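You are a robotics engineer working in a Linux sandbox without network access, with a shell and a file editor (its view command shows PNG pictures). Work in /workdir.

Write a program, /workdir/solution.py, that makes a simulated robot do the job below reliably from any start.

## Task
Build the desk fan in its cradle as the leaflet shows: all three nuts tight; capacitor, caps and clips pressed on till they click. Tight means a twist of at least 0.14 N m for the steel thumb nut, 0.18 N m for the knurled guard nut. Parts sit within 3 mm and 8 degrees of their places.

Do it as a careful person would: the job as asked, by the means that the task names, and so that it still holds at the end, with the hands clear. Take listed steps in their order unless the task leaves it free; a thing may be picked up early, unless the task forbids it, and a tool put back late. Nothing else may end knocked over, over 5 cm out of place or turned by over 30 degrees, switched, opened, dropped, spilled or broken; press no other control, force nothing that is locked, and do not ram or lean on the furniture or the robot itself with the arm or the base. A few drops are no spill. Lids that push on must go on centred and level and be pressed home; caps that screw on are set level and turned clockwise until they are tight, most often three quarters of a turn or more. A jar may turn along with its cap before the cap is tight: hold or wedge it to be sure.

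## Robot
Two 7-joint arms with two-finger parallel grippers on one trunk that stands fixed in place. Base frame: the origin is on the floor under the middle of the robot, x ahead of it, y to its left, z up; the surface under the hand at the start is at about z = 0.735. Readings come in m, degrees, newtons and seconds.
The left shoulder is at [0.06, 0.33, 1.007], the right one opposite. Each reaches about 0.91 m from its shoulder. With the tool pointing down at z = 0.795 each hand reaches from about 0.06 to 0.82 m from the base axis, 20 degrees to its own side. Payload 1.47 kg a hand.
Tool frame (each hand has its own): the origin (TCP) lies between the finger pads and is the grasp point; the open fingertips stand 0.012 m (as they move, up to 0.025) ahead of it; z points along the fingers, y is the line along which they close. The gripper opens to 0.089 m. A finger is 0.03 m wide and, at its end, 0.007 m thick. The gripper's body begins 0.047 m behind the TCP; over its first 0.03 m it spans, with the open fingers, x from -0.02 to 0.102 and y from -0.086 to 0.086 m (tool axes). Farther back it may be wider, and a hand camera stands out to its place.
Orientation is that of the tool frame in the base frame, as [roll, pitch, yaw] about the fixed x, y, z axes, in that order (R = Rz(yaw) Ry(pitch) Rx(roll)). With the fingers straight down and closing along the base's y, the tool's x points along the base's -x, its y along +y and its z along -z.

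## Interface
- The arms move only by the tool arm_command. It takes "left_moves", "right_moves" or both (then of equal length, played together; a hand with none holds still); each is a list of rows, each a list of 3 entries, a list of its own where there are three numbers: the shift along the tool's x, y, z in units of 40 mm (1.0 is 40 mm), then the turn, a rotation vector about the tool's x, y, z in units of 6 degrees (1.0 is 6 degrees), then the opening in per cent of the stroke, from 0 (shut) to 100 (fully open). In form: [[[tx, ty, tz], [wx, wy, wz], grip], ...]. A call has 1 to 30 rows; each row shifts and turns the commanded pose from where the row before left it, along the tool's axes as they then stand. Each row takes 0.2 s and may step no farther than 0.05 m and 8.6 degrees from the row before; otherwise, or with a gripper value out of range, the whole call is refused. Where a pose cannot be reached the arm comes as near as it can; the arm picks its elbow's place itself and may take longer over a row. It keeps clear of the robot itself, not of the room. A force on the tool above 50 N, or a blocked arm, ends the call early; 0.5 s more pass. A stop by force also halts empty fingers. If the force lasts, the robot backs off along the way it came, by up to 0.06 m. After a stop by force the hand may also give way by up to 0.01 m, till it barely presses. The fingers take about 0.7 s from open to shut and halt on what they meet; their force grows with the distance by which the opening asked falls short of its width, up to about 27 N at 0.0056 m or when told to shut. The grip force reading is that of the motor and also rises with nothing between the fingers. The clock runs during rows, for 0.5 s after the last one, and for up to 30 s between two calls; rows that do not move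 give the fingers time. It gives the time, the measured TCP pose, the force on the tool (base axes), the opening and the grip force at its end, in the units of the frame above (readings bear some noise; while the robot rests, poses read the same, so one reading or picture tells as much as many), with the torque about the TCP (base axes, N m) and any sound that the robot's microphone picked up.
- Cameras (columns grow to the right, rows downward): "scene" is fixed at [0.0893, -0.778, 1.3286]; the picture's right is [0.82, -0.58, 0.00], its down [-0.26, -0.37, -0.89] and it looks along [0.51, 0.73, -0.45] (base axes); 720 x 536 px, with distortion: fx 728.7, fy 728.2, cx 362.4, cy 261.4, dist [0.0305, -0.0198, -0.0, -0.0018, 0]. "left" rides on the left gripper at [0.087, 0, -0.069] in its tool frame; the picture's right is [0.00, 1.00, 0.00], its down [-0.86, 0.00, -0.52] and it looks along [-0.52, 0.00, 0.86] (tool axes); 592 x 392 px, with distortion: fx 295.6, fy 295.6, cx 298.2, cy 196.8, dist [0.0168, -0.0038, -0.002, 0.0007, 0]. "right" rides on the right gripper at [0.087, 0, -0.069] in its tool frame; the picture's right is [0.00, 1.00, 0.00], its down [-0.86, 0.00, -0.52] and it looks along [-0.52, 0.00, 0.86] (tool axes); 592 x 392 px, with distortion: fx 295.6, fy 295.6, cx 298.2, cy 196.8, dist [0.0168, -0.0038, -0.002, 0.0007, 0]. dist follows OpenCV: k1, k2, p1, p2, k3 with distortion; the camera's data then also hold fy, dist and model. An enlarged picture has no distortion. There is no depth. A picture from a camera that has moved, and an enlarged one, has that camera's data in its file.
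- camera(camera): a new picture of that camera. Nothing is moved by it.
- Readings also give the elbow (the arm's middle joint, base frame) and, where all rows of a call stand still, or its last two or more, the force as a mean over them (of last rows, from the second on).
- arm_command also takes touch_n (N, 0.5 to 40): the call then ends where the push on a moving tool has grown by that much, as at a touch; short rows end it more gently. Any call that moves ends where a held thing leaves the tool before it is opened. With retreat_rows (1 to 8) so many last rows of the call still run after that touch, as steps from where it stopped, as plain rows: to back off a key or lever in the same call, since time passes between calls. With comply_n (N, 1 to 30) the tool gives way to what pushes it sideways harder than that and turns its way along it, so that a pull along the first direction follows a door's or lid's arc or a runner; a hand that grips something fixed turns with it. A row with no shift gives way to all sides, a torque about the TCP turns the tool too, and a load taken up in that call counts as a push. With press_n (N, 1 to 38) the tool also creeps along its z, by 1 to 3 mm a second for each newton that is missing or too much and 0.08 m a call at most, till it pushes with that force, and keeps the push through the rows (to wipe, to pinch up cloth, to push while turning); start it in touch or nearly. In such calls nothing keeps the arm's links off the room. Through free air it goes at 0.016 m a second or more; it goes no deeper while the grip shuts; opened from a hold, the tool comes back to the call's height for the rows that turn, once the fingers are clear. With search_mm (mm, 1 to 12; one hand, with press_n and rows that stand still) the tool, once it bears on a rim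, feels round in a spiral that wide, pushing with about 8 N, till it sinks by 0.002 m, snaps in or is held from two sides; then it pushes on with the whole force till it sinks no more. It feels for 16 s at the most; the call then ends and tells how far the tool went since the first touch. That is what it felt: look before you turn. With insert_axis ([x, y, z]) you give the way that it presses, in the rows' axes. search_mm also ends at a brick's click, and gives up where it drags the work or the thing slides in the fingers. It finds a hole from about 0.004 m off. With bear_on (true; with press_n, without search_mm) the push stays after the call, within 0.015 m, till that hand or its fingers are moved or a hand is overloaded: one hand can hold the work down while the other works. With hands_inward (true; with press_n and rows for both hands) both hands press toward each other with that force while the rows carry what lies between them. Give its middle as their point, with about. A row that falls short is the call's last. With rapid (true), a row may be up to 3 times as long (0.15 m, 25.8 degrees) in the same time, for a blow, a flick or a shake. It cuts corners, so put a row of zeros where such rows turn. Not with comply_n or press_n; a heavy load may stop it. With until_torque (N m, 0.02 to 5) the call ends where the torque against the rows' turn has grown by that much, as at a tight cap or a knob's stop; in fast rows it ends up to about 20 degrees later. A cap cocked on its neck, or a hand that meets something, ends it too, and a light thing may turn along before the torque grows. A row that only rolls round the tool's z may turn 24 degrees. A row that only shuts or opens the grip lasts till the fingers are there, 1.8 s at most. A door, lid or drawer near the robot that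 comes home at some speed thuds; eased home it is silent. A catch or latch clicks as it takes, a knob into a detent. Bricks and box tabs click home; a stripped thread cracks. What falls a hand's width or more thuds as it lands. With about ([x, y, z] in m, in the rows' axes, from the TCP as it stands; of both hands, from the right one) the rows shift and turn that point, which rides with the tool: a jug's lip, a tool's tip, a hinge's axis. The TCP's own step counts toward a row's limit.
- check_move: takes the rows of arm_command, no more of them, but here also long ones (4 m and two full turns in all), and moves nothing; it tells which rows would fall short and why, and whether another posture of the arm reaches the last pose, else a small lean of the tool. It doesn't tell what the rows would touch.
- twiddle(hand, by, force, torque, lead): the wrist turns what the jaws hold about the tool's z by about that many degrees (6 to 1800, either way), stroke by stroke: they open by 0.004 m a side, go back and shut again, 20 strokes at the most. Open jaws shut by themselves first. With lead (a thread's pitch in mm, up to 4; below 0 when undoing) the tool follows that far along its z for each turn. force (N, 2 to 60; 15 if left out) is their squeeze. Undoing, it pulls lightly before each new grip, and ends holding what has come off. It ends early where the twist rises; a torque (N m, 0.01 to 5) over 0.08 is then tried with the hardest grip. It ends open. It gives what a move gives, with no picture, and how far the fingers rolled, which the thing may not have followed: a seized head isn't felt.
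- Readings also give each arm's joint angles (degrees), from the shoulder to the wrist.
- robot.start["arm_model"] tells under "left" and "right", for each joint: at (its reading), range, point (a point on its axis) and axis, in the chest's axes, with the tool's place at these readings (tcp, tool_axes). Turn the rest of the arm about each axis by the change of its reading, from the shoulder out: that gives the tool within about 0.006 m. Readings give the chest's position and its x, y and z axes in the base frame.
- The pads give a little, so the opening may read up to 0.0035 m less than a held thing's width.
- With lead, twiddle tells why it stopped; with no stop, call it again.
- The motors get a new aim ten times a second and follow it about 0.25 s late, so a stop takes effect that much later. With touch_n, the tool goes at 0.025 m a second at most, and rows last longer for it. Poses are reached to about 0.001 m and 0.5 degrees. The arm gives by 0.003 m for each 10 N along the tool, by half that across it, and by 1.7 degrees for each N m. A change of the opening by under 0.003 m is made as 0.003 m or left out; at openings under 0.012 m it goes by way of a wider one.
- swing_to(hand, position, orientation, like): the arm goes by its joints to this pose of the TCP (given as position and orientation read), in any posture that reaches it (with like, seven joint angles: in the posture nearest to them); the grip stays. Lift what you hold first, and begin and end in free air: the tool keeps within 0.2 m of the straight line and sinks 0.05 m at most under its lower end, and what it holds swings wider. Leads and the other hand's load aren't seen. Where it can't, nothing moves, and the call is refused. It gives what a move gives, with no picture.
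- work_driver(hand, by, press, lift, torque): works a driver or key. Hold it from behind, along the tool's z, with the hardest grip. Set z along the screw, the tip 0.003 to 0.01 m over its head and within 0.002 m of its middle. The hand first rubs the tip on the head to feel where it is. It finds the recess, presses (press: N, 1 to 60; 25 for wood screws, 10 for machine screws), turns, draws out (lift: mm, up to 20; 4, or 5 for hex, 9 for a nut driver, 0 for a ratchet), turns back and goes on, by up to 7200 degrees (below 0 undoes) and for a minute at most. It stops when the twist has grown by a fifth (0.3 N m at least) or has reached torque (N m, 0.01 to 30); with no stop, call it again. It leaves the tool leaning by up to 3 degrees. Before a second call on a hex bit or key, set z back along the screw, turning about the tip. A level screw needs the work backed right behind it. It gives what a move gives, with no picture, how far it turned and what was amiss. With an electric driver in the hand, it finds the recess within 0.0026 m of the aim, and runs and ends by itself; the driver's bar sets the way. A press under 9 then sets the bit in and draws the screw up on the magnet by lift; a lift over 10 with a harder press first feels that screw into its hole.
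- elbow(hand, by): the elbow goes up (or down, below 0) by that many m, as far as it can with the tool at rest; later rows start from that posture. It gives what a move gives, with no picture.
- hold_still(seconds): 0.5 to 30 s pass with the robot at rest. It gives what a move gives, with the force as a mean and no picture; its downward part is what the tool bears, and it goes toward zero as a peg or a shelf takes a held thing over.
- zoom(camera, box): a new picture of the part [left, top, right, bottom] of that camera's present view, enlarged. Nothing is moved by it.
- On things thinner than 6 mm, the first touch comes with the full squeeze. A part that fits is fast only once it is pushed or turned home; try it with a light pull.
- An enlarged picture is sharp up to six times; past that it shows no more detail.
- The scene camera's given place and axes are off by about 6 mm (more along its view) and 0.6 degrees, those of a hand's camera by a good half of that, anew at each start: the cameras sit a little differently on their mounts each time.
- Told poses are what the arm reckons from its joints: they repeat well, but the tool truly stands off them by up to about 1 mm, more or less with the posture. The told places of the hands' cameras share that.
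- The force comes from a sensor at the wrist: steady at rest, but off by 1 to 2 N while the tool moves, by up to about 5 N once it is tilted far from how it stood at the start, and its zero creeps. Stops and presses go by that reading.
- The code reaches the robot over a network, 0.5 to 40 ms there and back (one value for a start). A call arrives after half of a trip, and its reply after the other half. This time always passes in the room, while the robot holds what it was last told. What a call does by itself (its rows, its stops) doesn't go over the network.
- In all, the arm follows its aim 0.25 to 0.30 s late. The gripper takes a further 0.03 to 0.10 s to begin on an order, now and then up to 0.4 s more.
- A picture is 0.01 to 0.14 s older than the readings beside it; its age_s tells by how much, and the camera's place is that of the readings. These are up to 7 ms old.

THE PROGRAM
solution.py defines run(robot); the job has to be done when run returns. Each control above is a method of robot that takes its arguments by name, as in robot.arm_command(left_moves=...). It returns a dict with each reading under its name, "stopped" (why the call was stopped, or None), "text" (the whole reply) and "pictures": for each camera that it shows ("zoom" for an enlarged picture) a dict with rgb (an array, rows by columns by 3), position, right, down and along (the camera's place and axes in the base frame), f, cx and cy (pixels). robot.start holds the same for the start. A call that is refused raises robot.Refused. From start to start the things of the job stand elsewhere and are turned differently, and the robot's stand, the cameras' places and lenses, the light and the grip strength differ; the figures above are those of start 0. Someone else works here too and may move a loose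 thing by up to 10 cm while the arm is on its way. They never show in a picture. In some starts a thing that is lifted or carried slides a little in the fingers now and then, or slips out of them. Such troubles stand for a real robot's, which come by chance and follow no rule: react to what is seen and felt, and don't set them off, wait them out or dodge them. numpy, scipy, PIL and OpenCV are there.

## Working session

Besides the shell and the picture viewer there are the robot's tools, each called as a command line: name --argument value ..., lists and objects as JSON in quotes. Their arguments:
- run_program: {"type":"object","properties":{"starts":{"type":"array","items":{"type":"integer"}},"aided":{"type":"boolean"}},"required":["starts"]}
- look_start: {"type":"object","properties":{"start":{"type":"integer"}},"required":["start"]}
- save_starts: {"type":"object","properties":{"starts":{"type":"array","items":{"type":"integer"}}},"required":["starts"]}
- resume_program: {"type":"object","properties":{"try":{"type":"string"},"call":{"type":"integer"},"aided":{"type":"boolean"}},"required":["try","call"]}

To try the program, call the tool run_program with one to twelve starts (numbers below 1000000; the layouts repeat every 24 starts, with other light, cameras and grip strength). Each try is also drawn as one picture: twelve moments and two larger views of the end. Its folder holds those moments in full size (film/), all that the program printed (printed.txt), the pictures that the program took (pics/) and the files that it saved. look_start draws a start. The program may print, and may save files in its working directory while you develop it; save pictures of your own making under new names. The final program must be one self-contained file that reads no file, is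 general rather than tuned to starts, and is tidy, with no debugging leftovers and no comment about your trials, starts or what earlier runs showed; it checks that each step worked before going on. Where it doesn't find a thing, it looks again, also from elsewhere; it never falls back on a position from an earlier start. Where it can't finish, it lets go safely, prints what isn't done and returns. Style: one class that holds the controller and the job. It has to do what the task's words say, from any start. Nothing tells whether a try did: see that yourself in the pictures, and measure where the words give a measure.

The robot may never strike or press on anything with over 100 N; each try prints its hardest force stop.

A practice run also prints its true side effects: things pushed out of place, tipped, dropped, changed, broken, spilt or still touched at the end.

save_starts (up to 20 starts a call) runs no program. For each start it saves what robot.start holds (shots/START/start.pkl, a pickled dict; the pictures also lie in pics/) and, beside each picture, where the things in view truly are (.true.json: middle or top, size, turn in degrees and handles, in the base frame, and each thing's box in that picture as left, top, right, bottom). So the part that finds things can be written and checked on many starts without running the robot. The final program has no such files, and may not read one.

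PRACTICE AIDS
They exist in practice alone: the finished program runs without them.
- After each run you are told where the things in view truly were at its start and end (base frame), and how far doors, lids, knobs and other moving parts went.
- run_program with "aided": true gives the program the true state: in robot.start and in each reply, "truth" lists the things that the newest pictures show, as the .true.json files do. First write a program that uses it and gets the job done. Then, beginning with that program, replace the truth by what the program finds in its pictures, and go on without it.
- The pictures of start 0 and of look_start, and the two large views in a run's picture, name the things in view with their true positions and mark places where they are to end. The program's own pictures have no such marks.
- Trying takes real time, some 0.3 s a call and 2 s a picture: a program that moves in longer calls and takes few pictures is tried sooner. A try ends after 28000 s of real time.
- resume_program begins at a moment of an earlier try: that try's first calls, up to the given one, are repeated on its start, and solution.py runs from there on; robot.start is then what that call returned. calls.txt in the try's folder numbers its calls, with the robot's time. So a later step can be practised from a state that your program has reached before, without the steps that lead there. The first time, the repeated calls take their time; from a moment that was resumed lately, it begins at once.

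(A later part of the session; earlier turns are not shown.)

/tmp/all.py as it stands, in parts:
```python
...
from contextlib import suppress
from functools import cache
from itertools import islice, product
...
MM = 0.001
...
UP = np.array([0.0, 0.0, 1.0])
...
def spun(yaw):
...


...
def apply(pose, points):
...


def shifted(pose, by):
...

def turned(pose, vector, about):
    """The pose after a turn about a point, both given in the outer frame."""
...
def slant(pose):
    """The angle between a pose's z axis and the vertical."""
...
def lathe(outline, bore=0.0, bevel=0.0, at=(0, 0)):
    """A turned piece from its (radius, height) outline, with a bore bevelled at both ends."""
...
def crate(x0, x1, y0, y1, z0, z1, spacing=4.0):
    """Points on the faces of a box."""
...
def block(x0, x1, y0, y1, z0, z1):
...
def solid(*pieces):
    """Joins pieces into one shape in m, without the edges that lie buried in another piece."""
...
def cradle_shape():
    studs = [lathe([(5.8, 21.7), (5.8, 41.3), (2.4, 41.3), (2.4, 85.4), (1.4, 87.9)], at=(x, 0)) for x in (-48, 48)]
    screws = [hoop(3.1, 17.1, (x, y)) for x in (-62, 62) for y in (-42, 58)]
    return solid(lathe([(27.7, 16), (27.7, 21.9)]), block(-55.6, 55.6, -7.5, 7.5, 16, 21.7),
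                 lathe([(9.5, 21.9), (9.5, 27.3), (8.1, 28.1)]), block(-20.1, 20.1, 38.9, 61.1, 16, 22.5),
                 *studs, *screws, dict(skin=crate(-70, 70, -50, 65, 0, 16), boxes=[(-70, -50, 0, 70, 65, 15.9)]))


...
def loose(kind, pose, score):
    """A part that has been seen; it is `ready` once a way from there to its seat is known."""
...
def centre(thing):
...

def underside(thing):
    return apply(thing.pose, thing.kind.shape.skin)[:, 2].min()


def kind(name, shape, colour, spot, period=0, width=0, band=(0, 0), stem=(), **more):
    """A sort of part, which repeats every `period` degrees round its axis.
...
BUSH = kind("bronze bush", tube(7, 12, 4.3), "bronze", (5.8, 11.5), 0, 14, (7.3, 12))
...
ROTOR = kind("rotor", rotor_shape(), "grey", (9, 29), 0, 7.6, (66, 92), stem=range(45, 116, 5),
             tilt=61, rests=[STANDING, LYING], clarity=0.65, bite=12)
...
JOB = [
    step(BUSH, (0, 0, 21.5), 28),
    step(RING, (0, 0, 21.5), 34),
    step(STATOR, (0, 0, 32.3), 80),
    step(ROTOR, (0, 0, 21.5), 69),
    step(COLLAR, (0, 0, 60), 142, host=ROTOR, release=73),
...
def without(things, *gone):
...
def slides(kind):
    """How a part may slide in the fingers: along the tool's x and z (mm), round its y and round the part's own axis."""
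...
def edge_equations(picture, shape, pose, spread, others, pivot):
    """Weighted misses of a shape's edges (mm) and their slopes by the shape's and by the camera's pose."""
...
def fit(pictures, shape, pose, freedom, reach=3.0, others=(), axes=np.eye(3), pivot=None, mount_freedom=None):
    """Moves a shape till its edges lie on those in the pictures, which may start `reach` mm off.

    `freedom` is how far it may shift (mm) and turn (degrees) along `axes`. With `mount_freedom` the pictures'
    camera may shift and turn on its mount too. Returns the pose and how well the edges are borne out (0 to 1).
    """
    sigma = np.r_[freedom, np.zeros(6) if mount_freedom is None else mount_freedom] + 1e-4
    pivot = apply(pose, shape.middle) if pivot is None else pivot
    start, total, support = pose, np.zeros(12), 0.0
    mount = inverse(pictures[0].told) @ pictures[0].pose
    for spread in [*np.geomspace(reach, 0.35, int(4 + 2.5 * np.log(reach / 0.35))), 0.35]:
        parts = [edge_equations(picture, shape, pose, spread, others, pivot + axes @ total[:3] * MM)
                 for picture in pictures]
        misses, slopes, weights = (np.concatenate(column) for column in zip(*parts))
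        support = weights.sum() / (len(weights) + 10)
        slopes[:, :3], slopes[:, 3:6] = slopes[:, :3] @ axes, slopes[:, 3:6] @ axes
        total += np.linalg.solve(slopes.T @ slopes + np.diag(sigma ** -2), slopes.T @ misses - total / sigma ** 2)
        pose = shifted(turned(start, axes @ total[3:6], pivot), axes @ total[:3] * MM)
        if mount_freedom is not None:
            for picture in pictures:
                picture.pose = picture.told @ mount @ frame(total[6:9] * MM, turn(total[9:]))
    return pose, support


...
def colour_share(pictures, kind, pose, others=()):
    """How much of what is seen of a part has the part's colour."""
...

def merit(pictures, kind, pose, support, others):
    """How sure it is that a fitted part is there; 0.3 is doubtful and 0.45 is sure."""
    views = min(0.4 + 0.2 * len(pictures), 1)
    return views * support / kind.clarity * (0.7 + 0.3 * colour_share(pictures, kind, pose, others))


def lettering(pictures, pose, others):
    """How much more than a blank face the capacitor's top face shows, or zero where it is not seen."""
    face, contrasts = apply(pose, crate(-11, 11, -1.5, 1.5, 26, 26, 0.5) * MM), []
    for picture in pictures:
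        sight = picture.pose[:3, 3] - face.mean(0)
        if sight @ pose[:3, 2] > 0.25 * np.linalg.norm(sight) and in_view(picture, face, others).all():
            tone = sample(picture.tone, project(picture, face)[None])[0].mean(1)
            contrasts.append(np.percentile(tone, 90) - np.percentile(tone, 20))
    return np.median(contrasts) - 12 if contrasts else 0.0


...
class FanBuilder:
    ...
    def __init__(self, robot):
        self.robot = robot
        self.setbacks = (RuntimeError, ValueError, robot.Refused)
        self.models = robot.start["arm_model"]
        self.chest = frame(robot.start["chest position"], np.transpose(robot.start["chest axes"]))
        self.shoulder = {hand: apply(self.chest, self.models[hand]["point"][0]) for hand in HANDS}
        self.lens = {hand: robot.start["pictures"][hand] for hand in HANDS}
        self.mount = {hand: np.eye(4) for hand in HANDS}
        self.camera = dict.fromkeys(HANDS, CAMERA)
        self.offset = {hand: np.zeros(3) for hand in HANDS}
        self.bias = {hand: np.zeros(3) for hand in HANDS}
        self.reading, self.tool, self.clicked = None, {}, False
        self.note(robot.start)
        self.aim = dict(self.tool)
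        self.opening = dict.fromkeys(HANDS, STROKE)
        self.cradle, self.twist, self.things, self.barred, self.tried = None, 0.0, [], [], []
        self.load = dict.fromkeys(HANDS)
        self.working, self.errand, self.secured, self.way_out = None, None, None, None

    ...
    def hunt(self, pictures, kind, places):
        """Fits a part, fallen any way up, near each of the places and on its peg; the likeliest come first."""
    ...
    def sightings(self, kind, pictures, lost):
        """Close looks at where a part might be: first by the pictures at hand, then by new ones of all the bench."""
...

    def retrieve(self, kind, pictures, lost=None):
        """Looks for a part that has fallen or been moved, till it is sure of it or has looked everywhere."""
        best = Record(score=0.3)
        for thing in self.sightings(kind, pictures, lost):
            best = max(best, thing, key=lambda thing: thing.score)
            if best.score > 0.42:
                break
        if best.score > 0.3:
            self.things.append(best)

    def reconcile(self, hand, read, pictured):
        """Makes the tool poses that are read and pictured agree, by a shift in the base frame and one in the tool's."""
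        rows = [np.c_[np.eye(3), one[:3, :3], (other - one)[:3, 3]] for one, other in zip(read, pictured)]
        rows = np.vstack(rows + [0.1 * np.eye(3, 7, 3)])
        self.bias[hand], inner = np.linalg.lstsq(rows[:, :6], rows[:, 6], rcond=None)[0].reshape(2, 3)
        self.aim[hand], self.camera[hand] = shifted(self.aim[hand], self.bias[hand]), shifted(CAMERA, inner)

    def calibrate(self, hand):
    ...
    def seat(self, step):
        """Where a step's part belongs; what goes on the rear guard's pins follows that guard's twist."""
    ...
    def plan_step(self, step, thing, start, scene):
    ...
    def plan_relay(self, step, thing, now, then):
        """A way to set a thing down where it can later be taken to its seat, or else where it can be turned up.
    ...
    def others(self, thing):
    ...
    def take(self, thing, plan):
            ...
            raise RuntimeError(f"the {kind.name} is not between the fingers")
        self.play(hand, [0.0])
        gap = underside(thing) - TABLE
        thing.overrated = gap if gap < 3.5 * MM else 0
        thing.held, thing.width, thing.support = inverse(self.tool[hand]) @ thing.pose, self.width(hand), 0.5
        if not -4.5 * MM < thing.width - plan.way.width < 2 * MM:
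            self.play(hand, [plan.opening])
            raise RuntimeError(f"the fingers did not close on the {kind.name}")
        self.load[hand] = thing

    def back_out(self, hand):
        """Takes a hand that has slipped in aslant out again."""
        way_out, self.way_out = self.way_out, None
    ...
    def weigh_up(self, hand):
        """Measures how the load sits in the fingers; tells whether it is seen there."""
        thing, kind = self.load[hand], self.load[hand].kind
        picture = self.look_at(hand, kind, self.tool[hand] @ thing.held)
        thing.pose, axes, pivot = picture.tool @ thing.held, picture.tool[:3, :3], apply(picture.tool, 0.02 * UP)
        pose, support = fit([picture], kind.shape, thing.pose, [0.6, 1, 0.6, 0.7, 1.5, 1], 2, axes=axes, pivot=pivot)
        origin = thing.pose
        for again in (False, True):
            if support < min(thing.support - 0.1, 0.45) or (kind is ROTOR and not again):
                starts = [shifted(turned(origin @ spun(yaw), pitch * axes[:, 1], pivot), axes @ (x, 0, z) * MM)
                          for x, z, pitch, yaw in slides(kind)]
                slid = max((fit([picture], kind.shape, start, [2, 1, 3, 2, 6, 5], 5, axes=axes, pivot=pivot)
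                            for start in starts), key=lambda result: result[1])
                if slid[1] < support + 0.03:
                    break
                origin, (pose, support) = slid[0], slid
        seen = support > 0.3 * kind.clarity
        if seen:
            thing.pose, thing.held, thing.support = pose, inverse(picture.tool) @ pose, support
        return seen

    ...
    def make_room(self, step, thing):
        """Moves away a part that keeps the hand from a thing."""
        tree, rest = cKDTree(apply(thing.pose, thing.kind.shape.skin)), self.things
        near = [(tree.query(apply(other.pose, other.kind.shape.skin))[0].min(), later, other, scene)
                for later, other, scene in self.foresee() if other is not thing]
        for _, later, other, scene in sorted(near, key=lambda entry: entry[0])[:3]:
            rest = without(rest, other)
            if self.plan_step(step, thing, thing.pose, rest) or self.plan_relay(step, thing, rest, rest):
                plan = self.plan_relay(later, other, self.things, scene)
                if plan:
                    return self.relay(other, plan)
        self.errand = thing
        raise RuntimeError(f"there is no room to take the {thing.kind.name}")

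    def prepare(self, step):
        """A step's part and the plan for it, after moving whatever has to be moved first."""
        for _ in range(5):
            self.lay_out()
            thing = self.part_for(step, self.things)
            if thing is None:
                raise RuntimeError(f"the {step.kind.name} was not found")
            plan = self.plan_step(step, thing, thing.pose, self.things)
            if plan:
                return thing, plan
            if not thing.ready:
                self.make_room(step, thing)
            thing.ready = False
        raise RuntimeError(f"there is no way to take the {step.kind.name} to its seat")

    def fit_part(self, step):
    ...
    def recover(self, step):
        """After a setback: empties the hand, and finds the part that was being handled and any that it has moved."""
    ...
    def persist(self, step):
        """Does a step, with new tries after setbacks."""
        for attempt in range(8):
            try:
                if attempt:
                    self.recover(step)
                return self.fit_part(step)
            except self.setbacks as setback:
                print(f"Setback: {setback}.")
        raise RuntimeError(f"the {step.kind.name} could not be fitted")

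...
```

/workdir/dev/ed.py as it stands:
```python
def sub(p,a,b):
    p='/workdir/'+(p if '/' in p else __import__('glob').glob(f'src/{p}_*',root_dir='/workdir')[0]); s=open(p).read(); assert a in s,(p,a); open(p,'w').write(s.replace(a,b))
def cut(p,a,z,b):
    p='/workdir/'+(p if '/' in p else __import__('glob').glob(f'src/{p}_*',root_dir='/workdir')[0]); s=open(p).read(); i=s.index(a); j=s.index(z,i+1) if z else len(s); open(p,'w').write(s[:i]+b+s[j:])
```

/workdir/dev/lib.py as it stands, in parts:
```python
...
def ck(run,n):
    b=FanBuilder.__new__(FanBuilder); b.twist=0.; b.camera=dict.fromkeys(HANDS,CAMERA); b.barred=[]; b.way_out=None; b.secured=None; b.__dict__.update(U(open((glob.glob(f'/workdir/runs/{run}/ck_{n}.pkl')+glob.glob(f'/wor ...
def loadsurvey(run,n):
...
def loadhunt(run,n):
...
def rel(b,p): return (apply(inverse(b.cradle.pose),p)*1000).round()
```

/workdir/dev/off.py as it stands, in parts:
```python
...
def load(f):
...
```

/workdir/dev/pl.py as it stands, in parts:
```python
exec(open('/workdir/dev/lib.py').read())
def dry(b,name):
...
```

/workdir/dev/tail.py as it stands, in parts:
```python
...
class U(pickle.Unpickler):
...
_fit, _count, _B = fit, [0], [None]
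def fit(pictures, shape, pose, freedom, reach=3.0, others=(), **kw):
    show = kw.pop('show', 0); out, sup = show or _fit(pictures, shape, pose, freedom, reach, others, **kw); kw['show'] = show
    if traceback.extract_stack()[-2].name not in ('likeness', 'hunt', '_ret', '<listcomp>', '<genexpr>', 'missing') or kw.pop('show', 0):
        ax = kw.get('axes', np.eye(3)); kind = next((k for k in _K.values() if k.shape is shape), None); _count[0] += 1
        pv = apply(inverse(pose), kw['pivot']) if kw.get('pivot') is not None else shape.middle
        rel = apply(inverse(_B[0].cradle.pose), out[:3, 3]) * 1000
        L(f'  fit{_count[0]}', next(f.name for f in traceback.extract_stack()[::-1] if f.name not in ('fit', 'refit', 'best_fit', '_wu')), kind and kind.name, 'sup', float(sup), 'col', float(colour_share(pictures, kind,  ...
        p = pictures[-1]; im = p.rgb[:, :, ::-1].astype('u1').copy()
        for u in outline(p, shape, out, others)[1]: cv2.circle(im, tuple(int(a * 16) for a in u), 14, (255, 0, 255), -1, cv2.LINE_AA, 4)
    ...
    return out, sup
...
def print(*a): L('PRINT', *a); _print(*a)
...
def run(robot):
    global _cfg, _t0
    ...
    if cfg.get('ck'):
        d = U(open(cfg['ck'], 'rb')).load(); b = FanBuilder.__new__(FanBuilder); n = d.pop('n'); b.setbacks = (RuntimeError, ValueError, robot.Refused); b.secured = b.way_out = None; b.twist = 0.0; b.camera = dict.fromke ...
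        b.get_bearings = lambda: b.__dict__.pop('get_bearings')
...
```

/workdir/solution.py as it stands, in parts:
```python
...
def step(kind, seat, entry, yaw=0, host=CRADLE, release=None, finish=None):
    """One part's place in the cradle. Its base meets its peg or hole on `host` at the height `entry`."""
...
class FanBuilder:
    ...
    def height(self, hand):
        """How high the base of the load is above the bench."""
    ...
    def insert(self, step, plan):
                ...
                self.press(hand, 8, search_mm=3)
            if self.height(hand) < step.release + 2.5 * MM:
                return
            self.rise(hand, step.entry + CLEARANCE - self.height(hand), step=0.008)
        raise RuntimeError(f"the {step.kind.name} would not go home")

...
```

View /tmp/m.png

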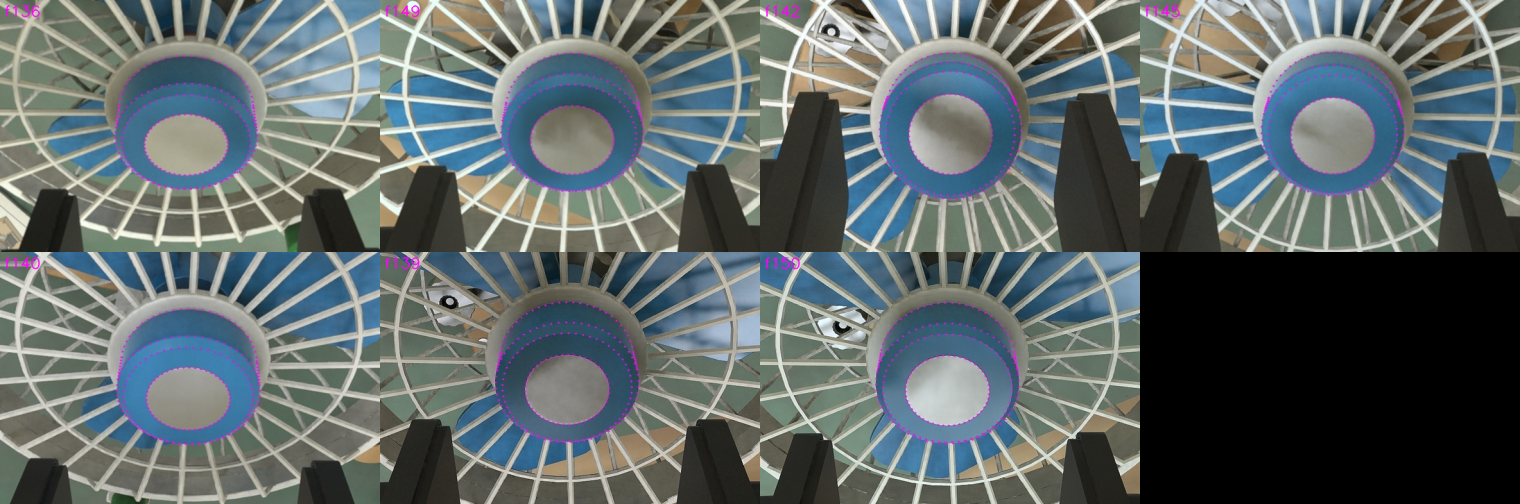

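```bash
cd /workdir; cat > /tmp/e.py <<'E'
exec(open('dev/ed.py').read())
sub('d','''    return solid(lathe([(27.7, 16), (27.7, 21.9)]), block(-55.6, 55.6, -7.5, 7.5, 16, 21.7),
                 lathe([(9.5, 21.9), (9.5, 27.3), (8.1, 28.1)]), block(-20.1, 20.1, 38.9, 61.1, 16, 22.5),
                 *studs, *screws, dict(skin=crate(-70, 70, -50, 65, 0, 16), boxes=[(-70, -50, 0, 70, 65, 15.9)]))
''','''    socket = dict(lathe([(9.5, 21.9), (9.5, 27.3), (8.1, 28.1)]), tubes=[(0, 0, 7.5, 9.5, 21.9, 27.3)])
    board = dict(skin=crate(-70, 70, -50, 65, 0, 16), boxes=[(-70, -50, 0, 70, 65, 15.9)])
    return solid(lathe([(27.7, 16), (27.7, 21.9)]), block(-55.6, 55.6, -7.5, 7.5, 16, 21.7),
                 socket, block(-20.1, 20.1, 38.9, 61.1, 16, 22.5), *studs, *screws, board)
''')
cut('e','def merit(','def lettering','''def merit(pictures, kind, pose, support, others):
    """How sure it is that a fitted part is there, by two views at least; 0.3 is doubtful and 0.45 is sure."""
    singly = sorted(edge_support(edge_equations(picture, kind.shape, pose, 0.35, others, pose[:3, 3])[2])
                    for picture in pictures)
    support = min(support, 1.15 * singly[-2:][0]) * min(0.4 + 0.2 * len(pictures), 1)
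    return support / kind.clarity * (0.7 + 0.3 * colour_share(pictures, kind, pose, others))


''')
sub('e','support = weights.sum() / (len(weights) + 10)','support = edge_support(weights)')
sub('e','def fit(pictures,','''def edge_support(weights):
    return weights.sum() / (len(weights) + 10)


def fit(pictures,''')
cut('g','    def retrieve(','    def reconcile','''    def retrieve(self, kind, pictures, lost=None):
        """Looks for a part that has fallen or been moved, till it is sure of it or has looked everywhere.

        A sighting counts for less each time that it has been trusted without leading to a grip.
        """
        best, most = None, -np.inf
        for thing in self.sightings(kind, pictures, lost):
            worth = thing.score - 0.12 * sum(close_by(thing, place) for place in self.trusted)
            if thing.score > 0.3 and worth > most:
                best, most = thing, worth
            if most > 0.42:
                break
        if best:
            self.things.append(best)
            self.trusted.append(centre(best))

''')
sub('d','def underside(','''def close_by(thing, place):
    return np.linalg.norm(centre(thing) - place) < 0.012


def underside(''')
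sub('f','''        self.cradle, self.twist, self.things, self.barred, self.tried = None, 0.0, [], [], []
''','''        self.cradle, self.twist, self.things = None, 0.0, []
        self.barred, self.tried, self.trusted = [], [], []
''')
sub('i','''        self.load[hand] = thing

    def back_out''','''        self.load[hand] = thing
        self.trusted = [place for place in self.trusted if not close_by(thing, place)]

    def back_out''')
sub('i','''        for _, later, other, scene in sorted(near, key=lambda entry: entry[0])[:3]:
            rest = without(rest, other)
            if self.plan_step(step, thing, thing.pose, rest) or self.plan_relay(step, thing, rest, rest):
''','''        for gap, later, other, scene in sorted(near, key=lambda entry: entry[0])[:3]:
            rest = without(rest, other)
            if gap > 0.13:
                break
            if self.plan_step(step, thing, thing.pose, rest) or self.plan_relay(step, thing, rest, rest):
''')
sub('i','''            thing.ready = False
        raise RuntimeError(f"there is no way''','''            thing.ready = False
        self.errand = thing
        raise RuntimeError(f"there is no way''')
cut('i','        thing.pose, axes, pivot = picture.tool @ thing.held','        seen = support > 0.3','''        thing.pose = origin = picture.tool @ thing.held
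        axes, pivot = picture.tool[:3, :3], apply(picture.tool, 0.02 * UP)
        measure = partial(fit, [picture], kind.shape, others=self.others(thing), axes=axes, pivot=pivot)
        pose, support = measure(origin, [0.6, 1, 0.6, 0.7, 1.5, 1], 2)
        for again in (False, True):
            if support < min(thing.support - 0.1, 0.45) or (kind is ROTOR and not again):
                starts = [shifted(turned(origin @ spun(yaw), pitch * axes[:, 1], pivot), axes @ (x, 0, z) * MM)
                          for x, z, pitch, yaw in slides(kind)]
                slid = max((measure(start, [2, 1, 3, 2, 6, 5], 5) for start in starts), key=lambda result: result[1])
                if slid[1] < support + 0.03:
                    break
                origin, (pose, support) = slid[0], slid
''')
sub('a','import cache','import cache, partial')
sub('i','for attempt in range(8):','for attempt in range(10):')
sub('dev/lib.py','b.tried=[]; return b','b.tried=[]; b.trusted=[]; return b')
sub('dev/tail.py','b.tried = []; ','b.tried = []; b.trusted = []; ')
E
python3 /tmp/e.py; python3 dev/lint.py
cat > /tmp/h.py <<'E'
exec(open('/workdir/dev/lib.py').read())
for n in (7,8,9,15,16):
    d=loadhunt('037_start83',n); r=d.b.hunt(d.pics,d.kind,d.places); print(n,[(round(float(t.score),2),rel(d.b,centre(t)).tolist(),round(slant(t.pose))) for t in r[:2]])
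    if n==9: t=r[0]; b=d.b; b.things.append(t); b.working='right'; t0=time.time(); p=b.plan_step(JOB[0],t,t.pose,b.things); print('step',p and (p.hand,p.cost,p.way.tilt,p.way.floor)); p=b.plan_relay(JOB[0],t,b.things,b.things); print(p and (p.hand,p.cost,p.way.tilt,p.way.floor),time.time()-t0)
E
OMP_NUM_THREADS=1 python3 /tmp/h.py; grep -E "^ *27[6-9]" runs/037_start83/calls.txt | cut -c1-120
```

```text
unused def run
unused def __init__
1943 lines
7 [(0.32, [-0.0, -0.0, 26.0], 1), (0.21, [64.0, -35.0, 22.0], 90)]
8 [(0.53, [-0.0, 1.0, 31.0], 33), (0.14, [-31.0, 15.0, 23.0], 90)]
9 [(0.6, [-0.0, 1.0, 31.0], 31)]
step ('right', np.float64(8.555614374914715), 0, np.float64(0.0073))
('right', np.float64(7.005324497200951), 0, np.float64(0.0073)) 2.3131229877471924
15 [(0.35, [363.0, -258.0, 11.0], 85), (0.18, [347.0, -255.0, 10.0], 55)]
16 [(0.24, [364.0, -258.0, 10.0], 88), (0.1, [354.0, -270.0, 7.0], 90)]
276 613.5 s arm_command
277 614.4 s arm_command
278 615.9 s arm_command
279 616.0 s zoom
```

```bash
cd /workdir; cat > /tmp/x83.py <<'E'
d = U(open('/workdir/runs/037_start83/hunt7.pkl', 'rb')).load()
b.things = d['things']; b.cradle = b.things[0]
t = loose(BUSH, b.seat(JOB[0]), .5); b.things.append(t); b.errand = t
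b.working = 'right'; b.aim = dict(b.tool); b.opening['right'] = 0.024; b.robot.n = 278
b.recover(JOB[0]); b.persist(JOB[0]); b.persist(JOB[1])
E
dev/mk 2 037_start83 0 /tmp/x83.py
```

```text
['== checkpoint 0 call 90']
```

resume_program --try "037_start83" --call 278

```text
start 83: the program ran to its end; ended at 748 s after 73 calls; force stops 0; side effects: none; picture: runs/038_start83/film.png
truly, at the start (base frame, m): bronze bush middle [0.496, -0.291, 0.741], turned 4.0 degrees; oil wick ring middle [0.587, -0.219, 0.739], turned -166.0 degrees; motor stator middle [0.481, -0.374, 0.753], turned -148.0 degrees; motor rotor middle [0.639, -0.214, 0.752], turned -178.0 degrees; thrust collar middle [0.485, -0.167, 0.74], turned 90.0 degrees; spacer sleeve middle [0.655, -0.244, 0.741], turned 110.0 degrees; spacer sleeve middle [0.444, -0.207, 0.741], turned 167.0 degrees; motor end bell middle [0.423, 0.011, 0.754], turned -127.0 degrees; rear fan guard middle [0.751, 0.283, 0.757], turned 12.0 degrees; fan propeller middle [0.51, 0.233, 0.744], turned -161.0 degrees; front fan guard middle [0.673, -0.359, 0.754], turned -2.0 degrees; steel thumb nut middle [0.519, -0.234, 0.741], turned 72.0 degrees; steel thumb nut middle [0.448, -0.086, 0.741], turned 96.0 degrees; motor capacitor middle [0.351, -0.215, 0.743], turned -126.0 degrees; knurled guard nut middle [0.631, 0.033, 0.74], turned -161.0 degrees; spinner cap middle [0.684, -0.042, 0.742], turned 128.0 degrees
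truly, at the end (base frame, m): bronze bush middle [0.59, -0.057, 0.762], turned 61.0 degrees; oil wick ring middle [0.589, -0.057, 0.76], turned -137.0 degrees; motor stator middle [0.481, -0.374, 0.753], turned -148.0 degrees; motor rotor middle [0.37, 0.14, 0.752], turned -89.0 degrees; thrust collar middle [0.485, -0.167, 0.74], turned 90.0 degrees; spacer sleeve middle [0.655, -0.244, 0.741], turned 110.0 degrees; spacer sleeve middle [0.444, -0.207, 0.741], turned 167.0 degrees; motor end bell middle [0.423, 0.011, 0.754], turned -127.0 degrees; rear fan guard middle [0.751, 0.283, 0.757], turned 12.0 degrees; fan propeller middle [0.51, 0.233, 0.744], turned -161.0 degrees; front fan guard middle [0.673, -0.359, 0.754], turned -2.0 degrees; steel thumb nut middle [0.519, -0.234, 0.741], turned 72.0 degrees; steel thumb nut middle [0.448, -0.086, 0.741], turned 96.0 degrees; motor capacitor middle [0.363, -0.139, 0.748], turned 94.0 degrees; knurled guard nut middle [0.372, 0.24, 0.74], turned -87.0 degrees; spinner cap middle [0.37, -0.238, 0.742], turned 113.0 degrees
```

```bash
cd /workdir; cat > /tmp/e.py <<'E'
exec(open('dev/ed.py').read())
sub('i','''            if self.height(hand) < step.release + 2.5 * MM:
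                return
''','''            if self.height(hand) < step.release + 2.5 * MM or (self.clicked and step.finish == "click"):
                return
''')
E
python3 /tmp/e.py; cat src/*.py > solution.py; python3 -m py_compile solution.py; python3 dev/lint.py; awk 'length>120' solution.py | wc -l; grep -n -i -E "open\(|pickle|start [0-9]|trial|debug|TODO" solution.py | cut -c1-140; grep -n "#" solution.py | grep -v -- "-----" | cut -c1-150; rm -rf /tmp/src_039; cp -r src /tmp/src_039; cp solution.py /tmp/solution_039.py
```

```text
unused def run
unused def __init__
1943 lines
0
1271:        grid, trials = grid[np.linalg.norm(grid, axis=1) <= reach], []
1277:            trials.append((rests, grid[grid[:, 2] == 0], [4, 4, 0.5, 0, 0, 15], 0.04))
1279:            trials.append((leans, grid, [4, 4, 4, 20, 20, 20], 0))
1286:            trials.append((seeds, np.outer(heights, UP), [1, 1, 3, 4, 4, 4], 0.04))
1288:        for seeds, offsets, freedom, bonus in trials:
464:COLOURS = dict(  # ranges of hue (degrees), saturation and value
533:# Room kept free of the hands, in the cradle's frame: the leaflet behind it and the neighbours' things at both sides.
959:VIEWS = (  # two rounds of places from above which the whole bench is seen
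```

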